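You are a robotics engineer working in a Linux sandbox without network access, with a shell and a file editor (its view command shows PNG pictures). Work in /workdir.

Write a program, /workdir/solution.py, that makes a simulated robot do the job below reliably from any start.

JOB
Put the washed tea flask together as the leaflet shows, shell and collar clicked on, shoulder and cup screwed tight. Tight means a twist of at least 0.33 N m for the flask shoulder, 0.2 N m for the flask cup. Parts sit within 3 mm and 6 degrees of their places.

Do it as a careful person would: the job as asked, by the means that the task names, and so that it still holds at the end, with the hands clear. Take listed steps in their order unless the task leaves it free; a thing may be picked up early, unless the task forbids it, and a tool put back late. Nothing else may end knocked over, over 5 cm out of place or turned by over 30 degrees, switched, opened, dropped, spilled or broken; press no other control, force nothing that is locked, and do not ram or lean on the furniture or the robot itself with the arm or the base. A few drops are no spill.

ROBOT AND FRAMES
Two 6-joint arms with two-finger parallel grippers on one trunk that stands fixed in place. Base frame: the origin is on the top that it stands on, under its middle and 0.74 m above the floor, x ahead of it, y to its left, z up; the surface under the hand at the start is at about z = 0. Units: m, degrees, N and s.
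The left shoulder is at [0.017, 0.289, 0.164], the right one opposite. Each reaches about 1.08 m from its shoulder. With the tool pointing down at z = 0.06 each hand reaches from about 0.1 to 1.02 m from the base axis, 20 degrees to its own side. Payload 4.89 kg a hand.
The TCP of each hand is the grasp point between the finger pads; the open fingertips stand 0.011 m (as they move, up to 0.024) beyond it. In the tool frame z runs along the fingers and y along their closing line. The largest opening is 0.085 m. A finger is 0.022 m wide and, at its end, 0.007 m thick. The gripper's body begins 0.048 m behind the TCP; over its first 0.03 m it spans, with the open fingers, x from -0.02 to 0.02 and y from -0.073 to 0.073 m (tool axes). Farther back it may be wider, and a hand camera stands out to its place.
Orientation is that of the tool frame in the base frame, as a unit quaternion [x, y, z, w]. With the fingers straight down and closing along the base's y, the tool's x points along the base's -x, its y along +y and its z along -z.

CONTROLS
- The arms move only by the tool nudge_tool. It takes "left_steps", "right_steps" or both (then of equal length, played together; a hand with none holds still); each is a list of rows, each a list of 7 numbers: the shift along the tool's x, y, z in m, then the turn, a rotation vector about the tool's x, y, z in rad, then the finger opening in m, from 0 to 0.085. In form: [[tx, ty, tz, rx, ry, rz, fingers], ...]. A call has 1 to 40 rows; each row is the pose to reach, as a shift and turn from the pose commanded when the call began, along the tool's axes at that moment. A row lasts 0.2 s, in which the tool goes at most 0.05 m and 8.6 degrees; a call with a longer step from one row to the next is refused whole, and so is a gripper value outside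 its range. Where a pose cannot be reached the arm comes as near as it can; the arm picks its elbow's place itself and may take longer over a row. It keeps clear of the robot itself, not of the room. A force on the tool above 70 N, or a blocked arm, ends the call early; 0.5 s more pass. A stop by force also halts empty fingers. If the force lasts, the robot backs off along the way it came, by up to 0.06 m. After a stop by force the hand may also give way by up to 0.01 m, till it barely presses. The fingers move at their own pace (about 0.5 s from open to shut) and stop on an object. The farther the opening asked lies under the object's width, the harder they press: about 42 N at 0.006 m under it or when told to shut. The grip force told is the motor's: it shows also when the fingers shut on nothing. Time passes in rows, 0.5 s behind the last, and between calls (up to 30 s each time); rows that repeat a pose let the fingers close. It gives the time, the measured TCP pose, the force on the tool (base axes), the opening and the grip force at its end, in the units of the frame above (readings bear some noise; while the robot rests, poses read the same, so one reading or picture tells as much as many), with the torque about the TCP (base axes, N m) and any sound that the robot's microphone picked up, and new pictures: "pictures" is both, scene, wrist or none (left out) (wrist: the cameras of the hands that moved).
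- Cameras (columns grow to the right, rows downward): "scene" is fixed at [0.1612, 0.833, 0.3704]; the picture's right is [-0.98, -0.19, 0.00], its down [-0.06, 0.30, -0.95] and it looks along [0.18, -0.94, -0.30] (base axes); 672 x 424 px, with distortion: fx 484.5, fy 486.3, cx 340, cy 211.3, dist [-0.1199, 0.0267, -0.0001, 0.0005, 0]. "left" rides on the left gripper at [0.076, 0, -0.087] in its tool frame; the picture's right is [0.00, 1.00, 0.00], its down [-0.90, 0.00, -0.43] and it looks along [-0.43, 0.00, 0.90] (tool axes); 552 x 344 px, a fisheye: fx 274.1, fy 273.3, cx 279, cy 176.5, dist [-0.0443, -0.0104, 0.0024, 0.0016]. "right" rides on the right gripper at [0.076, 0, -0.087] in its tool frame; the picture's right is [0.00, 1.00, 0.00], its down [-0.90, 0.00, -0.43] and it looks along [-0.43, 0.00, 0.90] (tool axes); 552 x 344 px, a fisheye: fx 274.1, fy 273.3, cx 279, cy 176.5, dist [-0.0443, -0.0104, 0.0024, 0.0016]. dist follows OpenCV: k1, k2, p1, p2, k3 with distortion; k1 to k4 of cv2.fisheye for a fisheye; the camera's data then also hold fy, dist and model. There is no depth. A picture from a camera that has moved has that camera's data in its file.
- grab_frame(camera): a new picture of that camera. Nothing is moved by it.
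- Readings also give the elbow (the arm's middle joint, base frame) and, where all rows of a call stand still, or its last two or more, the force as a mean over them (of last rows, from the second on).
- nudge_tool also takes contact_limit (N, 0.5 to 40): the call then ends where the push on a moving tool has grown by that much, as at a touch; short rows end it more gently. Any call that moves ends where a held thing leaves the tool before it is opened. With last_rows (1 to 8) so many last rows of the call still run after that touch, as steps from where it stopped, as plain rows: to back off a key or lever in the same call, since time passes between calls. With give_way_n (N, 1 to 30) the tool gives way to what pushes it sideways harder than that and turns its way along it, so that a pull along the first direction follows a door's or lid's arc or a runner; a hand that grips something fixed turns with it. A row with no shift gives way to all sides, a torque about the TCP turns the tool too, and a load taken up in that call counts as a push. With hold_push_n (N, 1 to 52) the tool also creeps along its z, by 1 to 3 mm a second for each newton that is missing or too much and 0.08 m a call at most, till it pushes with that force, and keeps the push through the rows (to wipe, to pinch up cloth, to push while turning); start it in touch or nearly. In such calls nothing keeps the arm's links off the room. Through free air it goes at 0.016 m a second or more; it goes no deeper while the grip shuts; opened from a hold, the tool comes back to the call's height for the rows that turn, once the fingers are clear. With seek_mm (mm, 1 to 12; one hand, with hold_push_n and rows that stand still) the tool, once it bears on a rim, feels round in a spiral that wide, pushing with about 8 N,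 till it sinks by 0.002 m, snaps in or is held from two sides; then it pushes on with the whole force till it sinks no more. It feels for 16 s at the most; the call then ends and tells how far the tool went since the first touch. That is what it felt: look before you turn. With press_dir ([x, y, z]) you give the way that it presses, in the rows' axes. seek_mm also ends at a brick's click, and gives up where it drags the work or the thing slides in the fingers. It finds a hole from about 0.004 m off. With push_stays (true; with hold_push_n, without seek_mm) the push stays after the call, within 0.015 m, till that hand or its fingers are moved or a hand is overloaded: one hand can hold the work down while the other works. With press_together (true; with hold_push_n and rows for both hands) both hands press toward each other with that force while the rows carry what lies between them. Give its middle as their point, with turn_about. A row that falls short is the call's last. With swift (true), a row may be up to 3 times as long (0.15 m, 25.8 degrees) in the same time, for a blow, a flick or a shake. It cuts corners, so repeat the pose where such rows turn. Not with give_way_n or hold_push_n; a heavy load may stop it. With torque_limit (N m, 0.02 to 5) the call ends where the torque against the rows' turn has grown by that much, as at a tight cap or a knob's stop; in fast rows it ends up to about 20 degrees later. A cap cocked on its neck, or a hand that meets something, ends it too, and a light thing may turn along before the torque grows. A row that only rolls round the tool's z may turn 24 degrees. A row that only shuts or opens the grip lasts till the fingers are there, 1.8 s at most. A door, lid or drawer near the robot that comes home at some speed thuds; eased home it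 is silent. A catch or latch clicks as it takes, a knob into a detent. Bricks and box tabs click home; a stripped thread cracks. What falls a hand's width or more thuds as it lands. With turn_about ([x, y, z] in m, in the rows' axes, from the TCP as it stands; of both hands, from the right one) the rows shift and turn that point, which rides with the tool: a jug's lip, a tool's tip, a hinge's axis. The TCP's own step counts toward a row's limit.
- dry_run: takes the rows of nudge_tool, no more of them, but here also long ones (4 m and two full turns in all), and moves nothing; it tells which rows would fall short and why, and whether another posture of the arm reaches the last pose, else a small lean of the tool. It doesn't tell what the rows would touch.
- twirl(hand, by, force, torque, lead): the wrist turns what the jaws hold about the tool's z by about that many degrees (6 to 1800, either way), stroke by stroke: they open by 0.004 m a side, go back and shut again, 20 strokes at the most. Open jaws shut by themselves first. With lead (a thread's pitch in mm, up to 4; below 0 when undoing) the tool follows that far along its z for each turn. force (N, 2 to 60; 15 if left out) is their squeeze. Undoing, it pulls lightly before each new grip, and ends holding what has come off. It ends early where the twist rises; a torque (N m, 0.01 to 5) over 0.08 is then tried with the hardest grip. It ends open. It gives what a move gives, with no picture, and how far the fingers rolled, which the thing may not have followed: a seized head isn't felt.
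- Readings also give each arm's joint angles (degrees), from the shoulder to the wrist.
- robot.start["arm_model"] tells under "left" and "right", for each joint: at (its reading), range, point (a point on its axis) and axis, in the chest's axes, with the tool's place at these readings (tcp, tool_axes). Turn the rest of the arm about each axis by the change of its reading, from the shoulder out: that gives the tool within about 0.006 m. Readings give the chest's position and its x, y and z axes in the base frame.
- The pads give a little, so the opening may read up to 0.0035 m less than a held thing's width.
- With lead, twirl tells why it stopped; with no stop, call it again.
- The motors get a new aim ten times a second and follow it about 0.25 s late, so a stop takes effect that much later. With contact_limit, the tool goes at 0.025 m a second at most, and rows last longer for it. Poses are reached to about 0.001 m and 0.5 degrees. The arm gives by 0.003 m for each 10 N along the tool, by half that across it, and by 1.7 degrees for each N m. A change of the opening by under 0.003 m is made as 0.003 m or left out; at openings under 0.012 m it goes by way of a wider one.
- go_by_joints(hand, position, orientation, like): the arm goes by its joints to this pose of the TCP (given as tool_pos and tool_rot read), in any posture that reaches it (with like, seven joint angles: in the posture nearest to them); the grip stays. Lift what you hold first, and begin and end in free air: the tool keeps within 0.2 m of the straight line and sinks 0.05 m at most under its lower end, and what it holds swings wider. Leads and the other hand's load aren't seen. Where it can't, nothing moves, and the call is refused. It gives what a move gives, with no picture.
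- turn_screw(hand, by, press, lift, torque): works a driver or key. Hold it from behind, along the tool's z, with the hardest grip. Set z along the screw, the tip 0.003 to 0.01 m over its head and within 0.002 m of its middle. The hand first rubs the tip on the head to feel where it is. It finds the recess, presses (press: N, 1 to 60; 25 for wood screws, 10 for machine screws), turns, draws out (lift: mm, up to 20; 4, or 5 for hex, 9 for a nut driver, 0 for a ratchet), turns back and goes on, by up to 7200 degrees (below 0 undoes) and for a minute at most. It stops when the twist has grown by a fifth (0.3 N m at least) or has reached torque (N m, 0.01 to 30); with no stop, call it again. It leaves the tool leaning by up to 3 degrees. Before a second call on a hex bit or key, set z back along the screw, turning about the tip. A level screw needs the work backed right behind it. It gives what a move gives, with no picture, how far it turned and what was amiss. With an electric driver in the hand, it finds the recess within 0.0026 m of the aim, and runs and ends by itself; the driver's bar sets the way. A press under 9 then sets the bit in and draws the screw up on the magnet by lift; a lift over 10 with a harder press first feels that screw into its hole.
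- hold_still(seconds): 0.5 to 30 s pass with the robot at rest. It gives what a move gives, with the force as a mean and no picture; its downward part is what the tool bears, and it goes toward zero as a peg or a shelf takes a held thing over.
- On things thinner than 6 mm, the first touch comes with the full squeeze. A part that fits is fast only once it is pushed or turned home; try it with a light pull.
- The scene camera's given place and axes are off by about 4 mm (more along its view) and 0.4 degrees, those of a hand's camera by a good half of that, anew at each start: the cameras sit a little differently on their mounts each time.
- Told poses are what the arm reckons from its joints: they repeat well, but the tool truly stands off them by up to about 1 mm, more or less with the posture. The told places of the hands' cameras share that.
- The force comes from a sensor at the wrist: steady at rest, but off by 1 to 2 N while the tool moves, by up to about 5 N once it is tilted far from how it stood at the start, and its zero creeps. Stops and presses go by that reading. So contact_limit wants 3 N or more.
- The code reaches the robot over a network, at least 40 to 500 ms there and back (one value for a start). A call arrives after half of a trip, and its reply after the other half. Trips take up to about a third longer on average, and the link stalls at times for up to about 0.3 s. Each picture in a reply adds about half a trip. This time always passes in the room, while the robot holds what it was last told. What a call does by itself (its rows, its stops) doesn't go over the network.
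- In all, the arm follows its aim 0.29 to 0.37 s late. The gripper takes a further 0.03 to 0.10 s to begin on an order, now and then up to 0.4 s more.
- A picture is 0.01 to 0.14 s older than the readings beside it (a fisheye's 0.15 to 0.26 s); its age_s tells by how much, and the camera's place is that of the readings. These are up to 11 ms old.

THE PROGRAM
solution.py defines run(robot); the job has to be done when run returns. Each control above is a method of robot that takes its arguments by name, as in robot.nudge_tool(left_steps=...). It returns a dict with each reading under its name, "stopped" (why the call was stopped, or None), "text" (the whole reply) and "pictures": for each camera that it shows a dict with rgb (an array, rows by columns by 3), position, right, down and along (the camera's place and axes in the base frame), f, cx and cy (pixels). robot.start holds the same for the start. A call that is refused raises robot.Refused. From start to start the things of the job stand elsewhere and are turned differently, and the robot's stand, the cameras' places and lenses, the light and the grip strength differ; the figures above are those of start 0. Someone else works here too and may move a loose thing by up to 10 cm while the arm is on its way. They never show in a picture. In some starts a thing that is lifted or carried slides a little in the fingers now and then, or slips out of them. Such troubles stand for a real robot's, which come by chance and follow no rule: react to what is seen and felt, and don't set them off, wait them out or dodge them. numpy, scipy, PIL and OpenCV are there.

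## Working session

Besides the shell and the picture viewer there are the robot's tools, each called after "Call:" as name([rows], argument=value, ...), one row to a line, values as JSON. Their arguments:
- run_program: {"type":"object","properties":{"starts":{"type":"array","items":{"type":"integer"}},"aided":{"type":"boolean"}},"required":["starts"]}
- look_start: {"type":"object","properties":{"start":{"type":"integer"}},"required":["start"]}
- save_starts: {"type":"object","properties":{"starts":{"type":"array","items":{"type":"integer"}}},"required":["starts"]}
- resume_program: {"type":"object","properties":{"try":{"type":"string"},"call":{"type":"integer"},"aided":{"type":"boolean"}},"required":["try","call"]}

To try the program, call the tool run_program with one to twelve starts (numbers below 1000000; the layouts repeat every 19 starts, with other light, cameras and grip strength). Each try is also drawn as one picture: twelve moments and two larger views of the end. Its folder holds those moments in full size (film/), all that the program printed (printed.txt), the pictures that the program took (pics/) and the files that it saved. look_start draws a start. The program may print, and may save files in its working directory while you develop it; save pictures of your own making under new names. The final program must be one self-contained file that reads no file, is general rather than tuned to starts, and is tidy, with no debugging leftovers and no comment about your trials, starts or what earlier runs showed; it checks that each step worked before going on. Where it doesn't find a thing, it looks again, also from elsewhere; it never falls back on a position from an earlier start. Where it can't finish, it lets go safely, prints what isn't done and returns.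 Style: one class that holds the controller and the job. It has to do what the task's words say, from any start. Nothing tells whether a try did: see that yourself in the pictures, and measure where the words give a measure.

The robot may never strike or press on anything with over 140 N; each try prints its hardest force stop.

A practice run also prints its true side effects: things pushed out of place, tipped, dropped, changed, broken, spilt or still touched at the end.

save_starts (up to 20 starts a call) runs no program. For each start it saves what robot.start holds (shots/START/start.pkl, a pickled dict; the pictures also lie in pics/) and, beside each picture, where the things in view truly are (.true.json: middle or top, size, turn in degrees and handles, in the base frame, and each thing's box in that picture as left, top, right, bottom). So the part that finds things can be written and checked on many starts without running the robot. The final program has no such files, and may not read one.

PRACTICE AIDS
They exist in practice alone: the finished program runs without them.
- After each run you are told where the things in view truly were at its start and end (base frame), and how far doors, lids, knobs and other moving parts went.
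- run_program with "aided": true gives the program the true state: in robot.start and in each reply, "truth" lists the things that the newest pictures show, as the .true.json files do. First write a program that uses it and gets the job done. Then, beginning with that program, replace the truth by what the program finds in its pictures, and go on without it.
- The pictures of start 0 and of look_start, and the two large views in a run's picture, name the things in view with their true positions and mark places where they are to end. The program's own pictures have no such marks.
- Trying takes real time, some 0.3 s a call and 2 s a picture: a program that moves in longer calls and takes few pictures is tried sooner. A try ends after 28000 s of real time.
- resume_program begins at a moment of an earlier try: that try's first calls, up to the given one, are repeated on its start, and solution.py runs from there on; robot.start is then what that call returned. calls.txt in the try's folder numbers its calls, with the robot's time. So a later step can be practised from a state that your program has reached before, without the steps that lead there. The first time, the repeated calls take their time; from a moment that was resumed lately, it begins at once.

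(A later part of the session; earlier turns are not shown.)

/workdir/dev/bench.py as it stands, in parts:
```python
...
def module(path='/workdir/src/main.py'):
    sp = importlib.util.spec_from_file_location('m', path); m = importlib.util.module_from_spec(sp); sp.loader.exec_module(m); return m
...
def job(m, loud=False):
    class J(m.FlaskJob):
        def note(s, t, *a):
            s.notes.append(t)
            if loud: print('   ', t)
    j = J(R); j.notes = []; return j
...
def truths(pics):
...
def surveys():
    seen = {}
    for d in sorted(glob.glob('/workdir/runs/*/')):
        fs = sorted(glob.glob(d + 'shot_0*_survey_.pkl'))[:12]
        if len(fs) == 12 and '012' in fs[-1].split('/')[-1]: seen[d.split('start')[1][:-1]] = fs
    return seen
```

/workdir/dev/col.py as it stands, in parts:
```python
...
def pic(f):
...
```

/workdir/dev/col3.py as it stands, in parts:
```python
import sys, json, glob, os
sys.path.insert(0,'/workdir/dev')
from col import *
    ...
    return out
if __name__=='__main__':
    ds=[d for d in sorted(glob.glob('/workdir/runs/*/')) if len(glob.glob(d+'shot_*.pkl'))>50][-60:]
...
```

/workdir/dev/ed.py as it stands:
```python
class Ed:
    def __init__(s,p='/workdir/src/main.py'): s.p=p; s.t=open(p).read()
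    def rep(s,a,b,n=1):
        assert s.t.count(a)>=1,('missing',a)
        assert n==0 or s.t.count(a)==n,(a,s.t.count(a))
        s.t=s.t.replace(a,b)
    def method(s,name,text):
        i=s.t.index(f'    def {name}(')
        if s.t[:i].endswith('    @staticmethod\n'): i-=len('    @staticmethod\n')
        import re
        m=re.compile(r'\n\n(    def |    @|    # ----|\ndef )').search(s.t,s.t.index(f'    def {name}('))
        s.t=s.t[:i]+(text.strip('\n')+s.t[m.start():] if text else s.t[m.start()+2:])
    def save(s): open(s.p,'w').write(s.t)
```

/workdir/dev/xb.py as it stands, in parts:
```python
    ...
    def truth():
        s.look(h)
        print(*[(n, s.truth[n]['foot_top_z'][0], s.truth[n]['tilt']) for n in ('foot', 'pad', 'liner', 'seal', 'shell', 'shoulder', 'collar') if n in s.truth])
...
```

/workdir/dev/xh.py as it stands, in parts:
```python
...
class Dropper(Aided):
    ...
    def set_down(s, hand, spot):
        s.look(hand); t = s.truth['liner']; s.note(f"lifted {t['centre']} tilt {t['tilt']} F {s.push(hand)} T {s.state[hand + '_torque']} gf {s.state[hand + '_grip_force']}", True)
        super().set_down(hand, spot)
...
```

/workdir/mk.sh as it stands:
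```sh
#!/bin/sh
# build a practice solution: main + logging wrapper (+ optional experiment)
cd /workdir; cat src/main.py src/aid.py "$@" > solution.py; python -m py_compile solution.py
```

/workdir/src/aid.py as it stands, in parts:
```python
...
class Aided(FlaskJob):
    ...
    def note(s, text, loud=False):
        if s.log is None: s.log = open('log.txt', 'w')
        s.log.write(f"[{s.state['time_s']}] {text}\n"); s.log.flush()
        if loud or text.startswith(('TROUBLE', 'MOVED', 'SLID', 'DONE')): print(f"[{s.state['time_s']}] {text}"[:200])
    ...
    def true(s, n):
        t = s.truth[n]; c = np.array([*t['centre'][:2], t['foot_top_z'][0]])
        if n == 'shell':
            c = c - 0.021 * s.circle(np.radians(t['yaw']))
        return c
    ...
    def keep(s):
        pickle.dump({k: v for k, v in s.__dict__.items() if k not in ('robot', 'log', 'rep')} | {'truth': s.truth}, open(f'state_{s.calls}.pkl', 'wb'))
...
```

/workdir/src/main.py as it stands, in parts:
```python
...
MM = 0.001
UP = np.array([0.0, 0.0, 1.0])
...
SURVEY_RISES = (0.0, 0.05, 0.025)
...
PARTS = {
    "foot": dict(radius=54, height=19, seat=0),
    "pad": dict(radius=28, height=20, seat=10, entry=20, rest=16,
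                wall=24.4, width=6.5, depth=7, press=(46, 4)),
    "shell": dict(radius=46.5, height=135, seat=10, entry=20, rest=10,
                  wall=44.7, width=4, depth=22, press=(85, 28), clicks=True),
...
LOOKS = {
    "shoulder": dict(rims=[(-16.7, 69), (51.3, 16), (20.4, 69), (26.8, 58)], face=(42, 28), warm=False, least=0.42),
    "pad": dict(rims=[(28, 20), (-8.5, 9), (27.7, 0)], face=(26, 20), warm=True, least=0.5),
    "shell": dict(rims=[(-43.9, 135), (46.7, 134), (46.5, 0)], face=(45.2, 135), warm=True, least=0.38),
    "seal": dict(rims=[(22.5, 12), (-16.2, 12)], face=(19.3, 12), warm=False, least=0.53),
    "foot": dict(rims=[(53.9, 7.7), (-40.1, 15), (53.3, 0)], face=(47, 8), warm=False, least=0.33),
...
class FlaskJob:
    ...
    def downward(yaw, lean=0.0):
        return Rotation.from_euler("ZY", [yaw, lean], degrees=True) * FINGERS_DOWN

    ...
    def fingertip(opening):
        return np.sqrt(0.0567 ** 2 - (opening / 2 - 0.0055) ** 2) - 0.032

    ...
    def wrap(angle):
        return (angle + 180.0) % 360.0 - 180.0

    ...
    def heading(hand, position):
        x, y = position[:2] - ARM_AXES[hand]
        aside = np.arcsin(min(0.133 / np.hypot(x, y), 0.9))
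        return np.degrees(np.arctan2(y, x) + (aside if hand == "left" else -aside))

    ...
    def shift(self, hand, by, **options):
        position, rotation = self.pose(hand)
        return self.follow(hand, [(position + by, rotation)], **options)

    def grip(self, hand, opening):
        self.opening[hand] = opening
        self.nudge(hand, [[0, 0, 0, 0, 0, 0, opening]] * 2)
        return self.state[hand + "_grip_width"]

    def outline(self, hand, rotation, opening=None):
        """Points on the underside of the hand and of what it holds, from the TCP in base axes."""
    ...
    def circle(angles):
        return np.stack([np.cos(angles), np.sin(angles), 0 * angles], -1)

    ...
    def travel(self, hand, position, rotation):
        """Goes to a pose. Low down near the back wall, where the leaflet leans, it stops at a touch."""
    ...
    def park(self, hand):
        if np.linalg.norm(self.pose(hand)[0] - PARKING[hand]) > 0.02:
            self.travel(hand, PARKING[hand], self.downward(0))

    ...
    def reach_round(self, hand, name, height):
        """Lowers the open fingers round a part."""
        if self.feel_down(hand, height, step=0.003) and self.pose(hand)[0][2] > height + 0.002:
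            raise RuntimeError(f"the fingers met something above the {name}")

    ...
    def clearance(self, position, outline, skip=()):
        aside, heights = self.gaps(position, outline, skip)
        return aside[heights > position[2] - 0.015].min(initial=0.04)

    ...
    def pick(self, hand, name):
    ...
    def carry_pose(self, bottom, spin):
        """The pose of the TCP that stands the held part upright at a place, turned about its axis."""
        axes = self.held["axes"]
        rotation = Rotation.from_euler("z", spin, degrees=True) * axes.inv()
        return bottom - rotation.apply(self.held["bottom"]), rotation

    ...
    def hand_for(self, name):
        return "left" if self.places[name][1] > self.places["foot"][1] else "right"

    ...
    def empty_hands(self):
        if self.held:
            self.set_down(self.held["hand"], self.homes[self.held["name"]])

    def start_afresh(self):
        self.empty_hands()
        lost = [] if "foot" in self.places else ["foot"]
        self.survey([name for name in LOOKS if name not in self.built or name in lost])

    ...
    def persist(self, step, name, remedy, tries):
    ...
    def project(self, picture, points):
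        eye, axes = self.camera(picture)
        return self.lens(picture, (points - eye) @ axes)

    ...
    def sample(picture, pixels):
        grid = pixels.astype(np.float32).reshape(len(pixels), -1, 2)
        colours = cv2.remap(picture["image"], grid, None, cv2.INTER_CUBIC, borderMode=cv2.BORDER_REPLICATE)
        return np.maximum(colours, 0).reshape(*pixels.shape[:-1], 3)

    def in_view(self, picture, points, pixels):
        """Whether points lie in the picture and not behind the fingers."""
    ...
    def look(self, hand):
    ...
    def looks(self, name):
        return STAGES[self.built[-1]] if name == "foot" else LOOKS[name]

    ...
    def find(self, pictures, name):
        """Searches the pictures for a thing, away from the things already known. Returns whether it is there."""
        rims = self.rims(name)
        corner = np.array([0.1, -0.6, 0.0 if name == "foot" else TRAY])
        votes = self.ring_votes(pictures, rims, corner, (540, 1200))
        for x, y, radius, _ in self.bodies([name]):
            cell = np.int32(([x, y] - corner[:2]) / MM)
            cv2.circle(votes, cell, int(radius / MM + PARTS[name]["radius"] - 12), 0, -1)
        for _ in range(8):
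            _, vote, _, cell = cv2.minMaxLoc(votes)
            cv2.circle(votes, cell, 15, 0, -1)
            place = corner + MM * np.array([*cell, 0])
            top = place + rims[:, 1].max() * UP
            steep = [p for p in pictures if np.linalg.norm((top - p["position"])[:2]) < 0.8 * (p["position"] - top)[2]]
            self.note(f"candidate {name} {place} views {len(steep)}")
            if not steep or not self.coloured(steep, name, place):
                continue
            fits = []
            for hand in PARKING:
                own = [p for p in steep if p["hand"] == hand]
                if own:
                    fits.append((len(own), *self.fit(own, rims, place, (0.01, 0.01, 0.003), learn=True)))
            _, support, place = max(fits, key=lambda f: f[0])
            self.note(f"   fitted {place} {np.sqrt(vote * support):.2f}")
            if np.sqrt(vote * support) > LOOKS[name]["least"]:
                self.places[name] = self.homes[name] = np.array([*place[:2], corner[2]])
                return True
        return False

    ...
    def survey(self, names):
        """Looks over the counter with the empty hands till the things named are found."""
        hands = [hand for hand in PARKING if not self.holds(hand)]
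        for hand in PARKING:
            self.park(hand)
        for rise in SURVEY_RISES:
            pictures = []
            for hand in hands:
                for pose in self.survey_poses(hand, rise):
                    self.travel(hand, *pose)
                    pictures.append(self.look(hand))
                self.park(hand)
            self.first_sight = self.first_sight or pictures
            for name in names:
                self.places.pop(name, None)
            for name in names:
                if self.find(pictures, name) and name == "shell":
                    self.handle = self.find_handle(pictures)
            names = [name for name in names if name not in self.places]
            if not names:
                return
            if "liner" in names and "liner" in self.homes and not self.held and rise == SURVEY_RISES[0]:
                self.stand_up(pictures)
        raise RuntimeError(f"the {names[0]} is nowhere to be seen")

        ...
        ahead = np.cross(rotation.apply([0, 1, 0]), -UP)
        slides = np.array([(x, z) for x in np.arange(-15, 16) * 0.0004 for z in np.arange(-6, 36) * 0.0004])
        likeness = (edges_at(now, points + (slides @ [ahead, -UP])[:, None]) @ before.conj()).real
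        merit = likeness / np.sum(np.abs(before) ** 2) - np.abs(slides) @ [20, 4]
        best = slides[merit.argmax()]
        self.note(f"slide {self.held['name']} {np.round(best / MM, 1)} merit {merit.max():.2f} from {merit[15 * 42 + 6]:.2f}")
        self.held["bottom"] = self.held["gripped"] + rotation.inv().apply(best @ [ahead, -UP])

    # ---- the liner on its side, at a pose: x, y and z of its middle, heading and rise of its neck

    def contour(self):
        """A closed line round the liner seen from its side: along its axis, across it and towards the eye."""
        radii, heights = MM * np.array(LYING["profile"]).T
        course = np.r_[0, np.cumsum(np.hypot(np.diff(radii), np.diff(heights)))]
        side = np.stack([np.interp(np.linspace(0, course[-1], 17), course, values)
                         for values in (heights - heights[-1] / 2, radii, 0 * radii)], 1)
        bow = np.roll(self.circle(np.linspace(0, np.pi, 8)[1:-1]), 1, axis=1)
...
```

```bash
cd /workdir && python - <<'E'
import sys; sys.path.insert(0,'dev')
from ed import Ed
e=Ed()
e.method('coloured','''
    def warm(self, picture, colours):
        """Which colours are much redder than the grey that fills most of the picture, whatever the light."""
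        redness, grey = (np.log(values + 3) @ [2, -1, -1] for values in (colours, picture["image"][::4, ::4]))
        return redness - np.median(grey) > 0.5

    def coloured(self, pictures, name, place):
        """Whether a thing at that place has the right kind of colour: warm or neutral."""
        radius, height = self.looks(name)["face"]
        points = place + MM * (radius * self.circle(np.arange(24) * np.pi / 12) + height * UP)
        warm = []
        for picture in pictures:
            pixels = self.project(picture, points)
            warm += list(self.warm(picture, self.sample(picture, pixels))[self.in_view(picture, points, pixels)])
        return bool(warm) and (np.mean(warm) > 0.5) == self.looks(name)["warm"]
''')
e.save()
E
cat > dev/bench3.py <<'E'
import sys; sys.path.insert(0,'/workdir/dev')
from bench import *
from multiprocessing import Pool
m=module()
def one(item):
    start,fs=item
    j=job(m); pics=[picture(m,f) for f in fs]; T=truths(pics); out=[]
    for name in m.LOOKS:
        j.notes=[]
        ok=j.find(pics,name)
        sc=[float(n.split()[-1]) for n in j.notes if 'fitted' in n]
        out.append((start,name,ok,np.linalg.norm((j.places[name]-T[name])[:2])*1e3 if ok else None,sc,sum('candidate' in n for n in j.notes)))
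    return out
if __name__=='__main__':
    with Pool(2) as P: rows=sum(P.map(one,list(surveys().items()),1),[])
    for r in rows:
        if not r[2] or r[3]>4: print('BAD',r)
    for name in m.LOOKS:
        R=[r for r in rows if r[1]==name and r[2]]
        print(name,len(R),'err max',round(max(r[3] for r in R),1),'least score',min(r[4][-1] for r in R),'rejected before',sorted(s for r in R for s in r[4][:-1])[-3:],'limit',m.LOOKS[name]['least'])
E
(time python dev/bench3.py) > dev/bench3.txt 2>&1 &
sed -n 88,104p runs/089_start531/calls.txt; python - <<'E'
import cv2, numpy as np, json
d='/workdir/runs/089_start531/pics/'
fs=['087_left','092_left','107_left','110_left','114_left','129_right','132_right','136_right','103_left']
ims=[]
for f in fs:
    im=cv2.imread(d+f+'.png'); im=cv2.resize(im,None,fx=0.8,fy=0.8,interpolation=cv2.INTER_AREA)
    cv2.putText(im,f,(5,15),0,0.5,(0,255,255),1); ims.append(im)
cv2.imwrite('/workdir/view/a531.png',np.vstack([np.hstack(ims[i:i+3]) for i in range(0,9,3)]))
E
grep -h "TRUTH pad" runs/*/printed.txt | sort | uniq | cut -c1-100 | head -40; grep -l "pad slipped" runs/*/printed.txt
```

```text
88 187.6 s hold_still
89 188.0 s grab_frame
90 192.7 s nudge_tool
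91 194.1 s hold_still
92 194.5 s grab_frame
93 199.2 s nudge_tool
94 201.7 s nudge_tool
95 203.1 s hold_still
96 203.5 s grab_frame
97 206.8 s nudge_tool
98 208.2 s hold_still
99 208.6 s grab_frame
100 211.9 s nudge_tool
101 213.3 s hold_still
102 213.7 s grab_frame
103 218.2 s nudge_tool
104 219.6 s hold_still
[1048.6] TRUTH pad [0.291, -0.081, 0.028] tilt 2
[1049.1] TRUTH pad [0.4, -0.044, 0.024] tilt 35
[1131.6] TRUTH pad [0.356, -0.026, 0.028] tilt 5
[118.7] TRUTH pad [0.274, 0.158, 0.014] tilt 0
[121.0] TRUTH pad [0.29, 0.157, 0.014] tilt 0
[1210.2] TRUTH pad [0.32, 0.001, 0.028] tilt 3
[127.6] TRUTH pad [0.26, 0.174, 0.014] tilt 0
[130.5] TRUTH pad [0.35, 0.089, 0.014] tilt 0
[134.9] TRUTH pad [0.38, -0.005, 0.017] tilt 17
[1402.0] TRUTH pad [0.291, -0.082, 0.028] tilt 2
[146.8] TRUTH pad [0.4, -0.044, 0.024] tilt 35
[154.5] TRUTH pad [0.316, 0.044, 0.014] tilt 0
[227.9] TRUTH pad [0.322, -0.009, 0.026] tilt 13
[265.0] TRUTH pad [0.38, -0.005, 0.018] tilt 13
[265.9] TRUTH pad [0.353, 0.075, 0.014] tilt 0
[276.4] TRUTH pad [0.356, -0.025, 0.028] tilt 4
[300.4] TRUTH pad [0.32, 0.001, 0.028] tilt 4
[347.5] TRUTH pad [0.29, -0.083, 0.028] tilt 2
[374.0] TRUTH pad [0.4, -0.044, 0.024] tilt 35
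[393.6] TRUTH pad [0.38, -0.005, 0.018] tilt 15
[458.2] TRUTH pad [0.322, -0.009, 0.026] tilt 13
[562.5] TRUTH pad [0.355, -0.025, 0.028] tilt 5
[601.4] TRUTH pad [0.4, -0.044, 0.024] tilt 35
[602.5] TRUTH pad [0.32, 0.001, 0.028] tilt 4
[695.9] TRUTH pad [0.29, -0.083, 0.028] tilt 2
[828.0] TRUTH pad [0.4, -0.044, 0.024] tilt 35
[848.7] TRUTH pad [0.355, -0.026, 0.028] tilt 5
[908.6] TRUTH pad [0.32, 0.002, 0.028] tilt 6
runs/048_start139/printed.txt
runs/074_start507/printed.txt
runs/087_start226/printed.txt
runs/087_start227/printed.txt
runs/088_start227/printed.txt
runs/088_start236/printed.txt
runs/089_start531/printed.txt
```

View /workdir/view/a531.png

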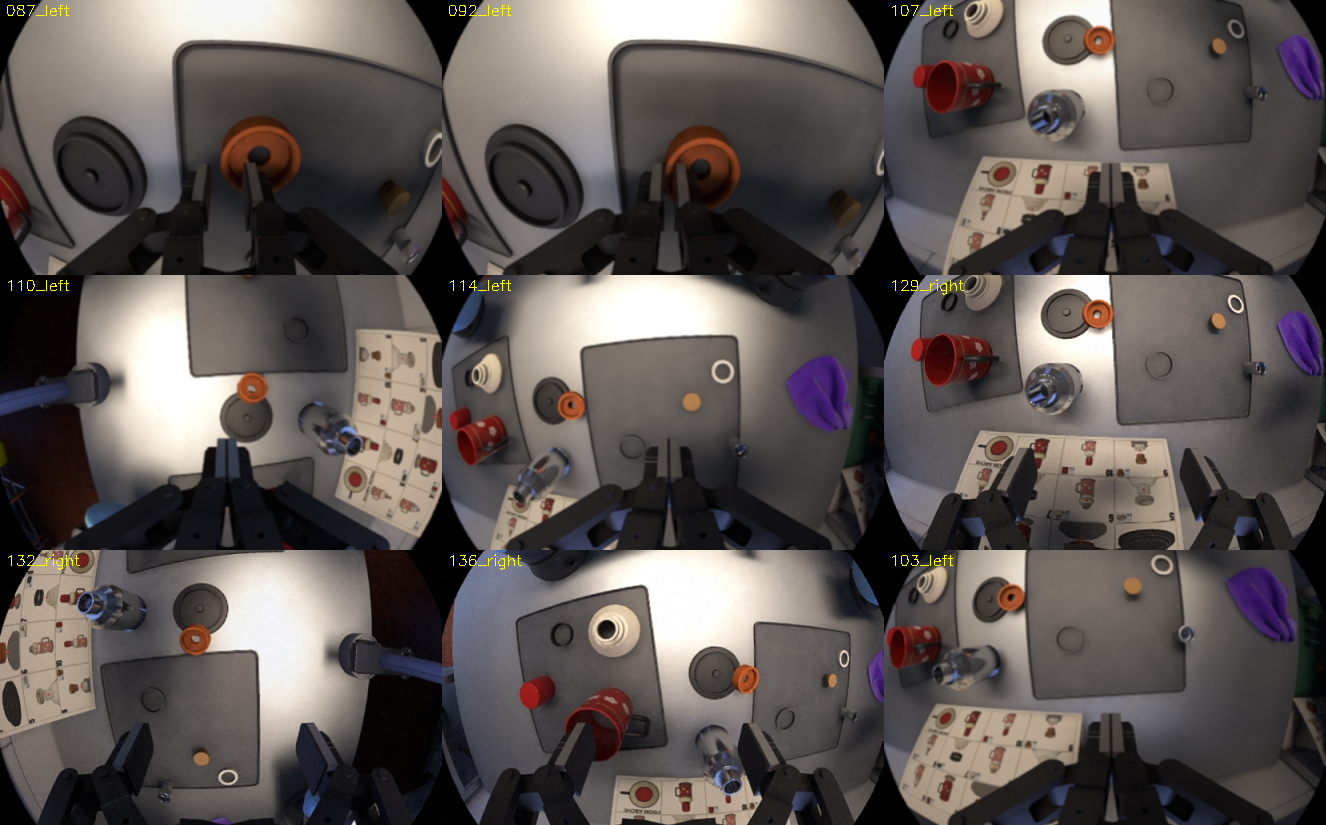

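```bash
cd /workdir && python - <<'E'
import sys; sys.path.insert(0,'dev')
from ed import Ed
e=Ed()
e.rep('''            self.first_sight = self.first_sight or pictures
''','''            self.first_sight = self.first_sight or pictures
            if "pad" in names and "foot" in self.places and self.lift_off(pictures):
                continue
''')
e.rep('''    # ---- the liner on its side, at a pose''','''    # ---- the pad dropped on the foot

    def find_orange(self, pictures):
        """Where near the foot the pictures best show a warm patch as large as the pad, and how well."""
        grid = np.arange(-0.11, 0.111, 0.002)
        spots = self.places["foot"] + np.array([*product(grid, grid, [0.022])])
        rings = spots[:, None, None] + MM * np.array([[[22]], [[35]]]) * self.circle(np.arange(16) * np.pi / 8)
        votes, looks = 0, 0.5
        for picture in pictures:
            rays = picture["position"] - spots
            pixels = self.project(picture, rings)
            seen = self.in_view(picture, rings, pixels).all((1, 2)) & (np.hypot(*rays.T[:2]) < 0.6 * rays[:, 2])
            warm = self.warm(picture, self.sample(picture, pixels)).mean(2)
            votes, looks = votes + seen * (warm[:, 0] - warm[:, 1]), looks + seen
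        votes = votes / looks
        return spots[votes > votes.max() - 0.05].mean(0), votes.max()

    def lift_off(self, pictures):
        """Takes the pad back to its tray if the pictures show it on the foot. Returns whether they do."""
        place, vote = self.find_orange(pictures)
        x, y, _ = place - self.places["foot"]
        self.note(f"orange at {np.round(place, 3)} off {np.hypot(x, y):.3f} vote {vote:.2f}", True)
        if vote < 0.4 or np.hypot(x, y) > (PARTS["foot"]["radius"] + PARTS["pad"]["radius"]) * MM:
            return False
        hand, width = self.hand, 2 * PARTS["pad"]["radius"] * MM
        position = np.array([*place[:2], PARTS["foot"]["height"] * MM + self.fingertip(width)])
        self.places.pop("pad", None)
        choices = []
        for end, aside in product((0, 180), (0, -15, 15, -30, 30)):
            yaw = np.degrees(np.arctan2(y, x)) + end + aside
            room = self.clearance(position, self.outline(hand, self.downward(yaw), 0.085), ["foot"])
            if abs(self.wrap(yaw - self.heading(hand, position))) < 120:
                choices.append((abs(aside) / 5000 - min(room, 0.02), yaw))
        rotation = self.downward(min(choices)[1])
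        self.grip(hand, 0.085)
        self.travel(hand, position + 0.03 * UP, rotation)
        self.reach_round(hand, "pad", position[2])
        self.grip(hand, width - 0.006)
        self.note(f"   gripped {self.state[hand + '_grip_width']} force {self.state[hand + '_grip_force']} {np.round(min(choices), 3)}", True)
        self.held = dict(hand=hand, name="pad", bottom=(position[2] - 0.01) * UP, axes=rotation.inv(),
                         width=0.0, room=0.085)
        self.shift(hand, 0.03 * UP, step=0.008)
        self.set_down(hand, self.homes["pad"])
        self.park(hand)
        return True

    # ---- the liner on its side, at a pose''')
e.save()
E
cat > dev/or1.py <<'E'
import sys; sys.path.insert(0,'/workdir/dev')
from col import *
np.set_printoptions(precision=4)
d='/workdir/runs/089_start531/pics/'
fs=sorted(glob.glob(d+'*_left.png')+glob.glob(d+'*_right.png'))
def num(f): return int(os.path.basename(f).split('_')[0])
for lo,hi in ((5,56),(98,141),(143,185),(186,225)):
    pics=[pic(f) for f in fs if lo<=num(f)<=hi]
    j.places={'foot':np.array([0.344,-0.08,0])}
    t=time.time(); print(len(pics),j.find_orange(pics),time.time()-t)
for run in ('087_start226','087_start227','088_start227','088_start236'):
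    fs=sorted(glob.glob(f'/workdir/runs/{run}/shot_*_survey_*.pkl'))
    for k in range(0,min(len(fs),36),12):
        pics=[picture(m,f) for f in fs[k:k+12]]
        T=truths(pics); j.places={'foot':T['foot']}
        tr=[t for p in pics for t in p['truth'] if 'pad' in t['name']]
        print(run,k,j.find_orange(pics),tr[-1]['centre'] if tr else None,tr[-1]['tilt'] if tr else None,np.linalg.norm((T['pad']-T['foot'])[:2]).round(3) if tr else None)
E
python dev/or1.py; cat dev/bench3.txt; cat dev/xh.py
```

```text
12 (array([0.3091, 0.0287, 0.022 ]), np.float64(0.10227272727272728)) 2.441042423248291
12 (array([ 0.352 , -0.0186,  0.022 ]), np.float64(0.8823529411764706)) 2.5593924522399902
12 (array([ 0.352 , -0.0186,  0.022 ]), np.float64(0.8970588235294118)) 2.235288143157959
12 (array([ 0.352 , -0.0186,  0.022 ]), np.float64(0.8897058823529411)) 2.77055287361145
087_start226 0 (array([ 0.4648, -0.2012,  0.022 ]), np.float64(0.16346153846153846)) [0.343, 0.072, 0.014] 0 0.172
087_start226 12 (array([ 0.398, -0.047,  0.022]), np.float64(0.875)) [0.4, -0.044, 0.024] 35 0.051
087_start226 24 (array([ 0.3984, -0.0463,  0.022 ]), np.float64(0.8308823529411765)) [0.4, -0.044, 0.024] 35 0.051
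087_start227 0 (array([0.3072, 0.0286, 0.022 ]), np.float64(0.125)) [0.309, 0.064, 0.014] 0 0.148
087_start227 12 (array([ 0.3408, -0.0776,  0.022 ]), np.float64(0.038461538461538464)) [0.35, 0.089, 0.014] 0 0.169
087_start227 24 (array([ 0.3379, -0.0791,  0.022 ]), np.float64(0.04807692307692308)) [0.353, 0.075, 0.014] 0 0.155
088_start227 0 (array([0.3073, 0.0286, 0.022 ]), np.float64(0.125)) [0.309, 0.064, 0.014] 0 0.148
088_start227 12 (array([ 0.378, -0.006,  0.022]), np.float64(0.8970588235294118)) [0.38, -0.005, 0.017] 17 0.083
088_start227 24 (array([ 0.3778, -0.0062,  0.022 ]), np.float64(0.9044117647058824)) [0.38, -0.005, 0.017] 17 0.083
088_start236 0 (array([0.313, 0.027, 0.022]), np.float64(0.5416666666666666)) [0.314, 0.036, 0.014] 0 0.122
088_start236 12 (array([0.3182, 0.0268, 0.022 ]), np.float64(0.20833333333333334)) [0.316, 0.044, 0.014] 0 0.129
088_start236 24 (array([ 0.4062, -0.0562,  0.022 ]), np.float64(0.16346153846153846)) [0.401, -0.069, 0.02] 0 0.001

# practice harness: lets the liner fall on the way up till it topples, then leaves the rest to the program
class Dropper(Aided):
    limit = 900
    def drop(s, h, name, tilt):
        p, r = s.pose(h)
        height = 0.175 * s.rng.uniform(0.3, 1.0)
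        n = max(int(np.ceil((height - 0.02) / 0.025)), 2)
        if tilt:
            rot = Rotation.from_rotvec(np.radians(tilt) * s.circle(s.rng.uniform(-np.pi, np.pi))) * r
            s.follow(h, [(p + UP * 0.01, rot)], 0.025); p, r = s.pose(h)
        rows = s.rows(h, [(p + UP * 0.025 * (k + 1), r) for k in range(n + 3)])
        for row in rows[n:]: row[6] = s.room_for(name)
        s.held = None; s.opening[h] = s.room_for(name); s.nudge(h, rows)
        s.state = s.robot.hold_still(seconds=3)
        s.look(h)
    def let_go(s, hand, idle):
        if 'gripped' not in s.held:
            s.look(hand); t = s.truth['liner']; s.note(f"before release {t['centre']} tilt {t['tilt']} believed {np.round(s.held_place(hand), 3)} w {s.state[hand + '_grip_width']}", True)
        super().let_go(hand, idle)
    def set_down(s, hand, spot):
        s.look(hand); t = s.truth['liner']; s.note(f"lifted {t['centre']} tilt {t['tilt']} F {s.push(hand)} T {s.state[hand + '_torque']} gf {s.state[hand + '_grip_force']}", True)
        super().set_down(hand, spot)
    def fit_part(s, name):
        if name == 'liner':
            try:
                for tilt in (0, 6, 10, 14):
                    s.places[name] = s.true(name); h = s.hand = s.hand_for(name); s.park('right' if h == 'left' else 'left')
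                    s.pick(h, name); s.drop(h, name, tilt)
                    if s.truth[name]['tilt'] > 3: break
            except (RuntimeError, s.robot.Refused) as e:
                print('drop trouble', name, e); s.empty_hands()
            t = s.truth[name]
            s.note(f"DROPPED {name} {t['centre']} tilt {t['tilt']} home {np.round(s.homes[name], 3)} call {s.calls}", True); s.keep()
            s.persist(lambda n: s.start_afresh(), name, lambda: None, 3)
            super().fit_part(name)
            raise RuntimeError('SUCCESS')
        super().fit_part(name)

def run(robot):
    s = Dropper(robot)
    s.rng = np.random.default_rng(int(1e6 * abs(robot.start['left_tool_pos'][0] + robot.start['right_tool_pos'][1])))
    s.run()
```

```bash
cd /workdir && python - <<'E'
import sys; sys.path.insert(0,'dev')
from ed import Ed
e=Ed()
e.rep('''            if "pad" in names and "foot" in self.places and self.lift_off(pictures):
''','''            gone = [name for name in names if name in self.homes and not self.held]
            if "pad" in gone and "foot" in self.places and self.lift_off(pictures):
''')
e.rep('''            if "liner" in names and "liner" in self.homes and not self.held and rise == SURVEY_RISES[0]:''','''            if "liner" in names and "liner" in gone and rise == SURVEY_RISES[0]:''')
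e.rep("# ---- the pad dropped on the foot","# ---- the pad askew on the foot or beside it")
e.method('lift_off','''
    def lift_off(self, pictures):
        """Takes the pad back to its tray if the pictures show it that near the foot. Returns whether they do.

        The fingers close across the way it leans, and as low down as the foot lets them.
        """
        place, vote = self.find_orange(pictures)
        x, y, _ = place - self.places["foot"]
        self.note(f"orange at {np.round(place, 3)} off {np.hypot(x, y):.3f} vote {vote:.2f}", True)
        if vote < 0.4 or np.hypot(x, y) > 0.1:
            return False
        hand, width = self.hand, 2 * PARTS["pad"]["radius"] * MM
        tips = np.interp(np.hypot(x, y), [0.055, 0.075], [0.018, 0.011])
        position = np.array([*place[:2], tips + self.fingertip(width)])
        choices = []
        for end, aside in product((0, 180), (0, -15, 15, -30, 30)):
            yaw = np.degrees(np.arctan2(y, x)) + end + aside
            room = self.clearance(position, self.outline(hand, self.downward(yaw), 0.085), ["foot", "pad"])
            if abs(self.wrap(yaw - self.heading(hand, position))) < 120:
                choices.append((abs(aside) / 5000 - min(room, 0.02), yaw))
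        rotation = self.downward(min(choices)[1])
        self.places.pop("pad", None)
        self.grip(hand, 0.085)
        self.travel(hand, position + 0.03 * UP, rotation)
        self.reach_round(hand, "pad", position[2])
        self.grip(hand, width - 0.006)
        self.note(f"   gripped {self.state[hand + '_grip_width']} force {self.state[hand + '_grip_force']} {np.round(min(choices), 3)}", True)
        self.held = dict(hand=hand, name="pad", bottom=(self.fingertip(width) + 0.008) * UP, axes=rotation.inv(),
                         width=0.0, room=0.085)
        self.shift(hand, 0.03 * UP, step=0.008)
        self.set_down(hand, self.homes["pad"])
        self.park(hand)
        return True
''')
e.save()
E
cat > dev/xj.py <<'E'

# practice harness: lets the pad go over the foot's rim, then leaves the rest to the program
class PadDropper(Aided):
    limit = 500
    def show(s, hand, text):
        s.look(hand); t = s.truth['pad']; f = s.truth['foot']['centre']
        s.note(f"{text} {t['centre']} tilt {t['tilt']} off {np.linalg.norm(np.subtract(t['centre'], f)[:2]):.3f} foot {f} w {s.state[hand + '_grip_width']}", True)
    def let_go(s, hand, idle):
        if 'gripped' not in s.held: s.show(hand, 'before release')
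        super().let_go(hand, idle)
    def fit_part(s, name):
        s.places[name] = s.true(name); h = s.hand = s.hand_for(name)
        try:
            s.pick(h, name)
            foot = s.places['foot']; way = s.homes[name] - foot
            spot = foot + s.far * s.circle(np.arctan2(way[1], way[0]) + s.rng.uniform(-1.2, 1.2)) + UP * s.rng.uniform(0.025, 0.06)
            s.travel(h, *s.carry_pose(spot, 0))
            s.held = None; s.grip(h, 0.02); s.shift(h, 0.03 * UP)
        except (RuntimeError, s.robot.Refused) as e:
            print('drop trouble', e); s.empty_hands()
        s.state = s.robot.hold_still(seconds=2)
        s.show(h, 'DROPPED'); s.note(f"call {s.calls}"); s.keep()
        s.persist(lambda n: s.start_afresh(), name, lambda: None, 2)
        super().fit_part(name)
        s.show(h, 'end')
        raise RuntimeError('SUCCESS')

def run(robot):
    s = PadDropper(robot)
    s.rng = np.random.default_rng(int(1e6 * abs(robot.start['left_tool_pos'][0] + robot.start['right_tool_pos'][1])))
    s.far = s.rng.uniform(0.01, 0.085)
    s.run()
E
./mk.sh dev/xj.py; cat dev/bench3.txt
```

```text
(no output)
```

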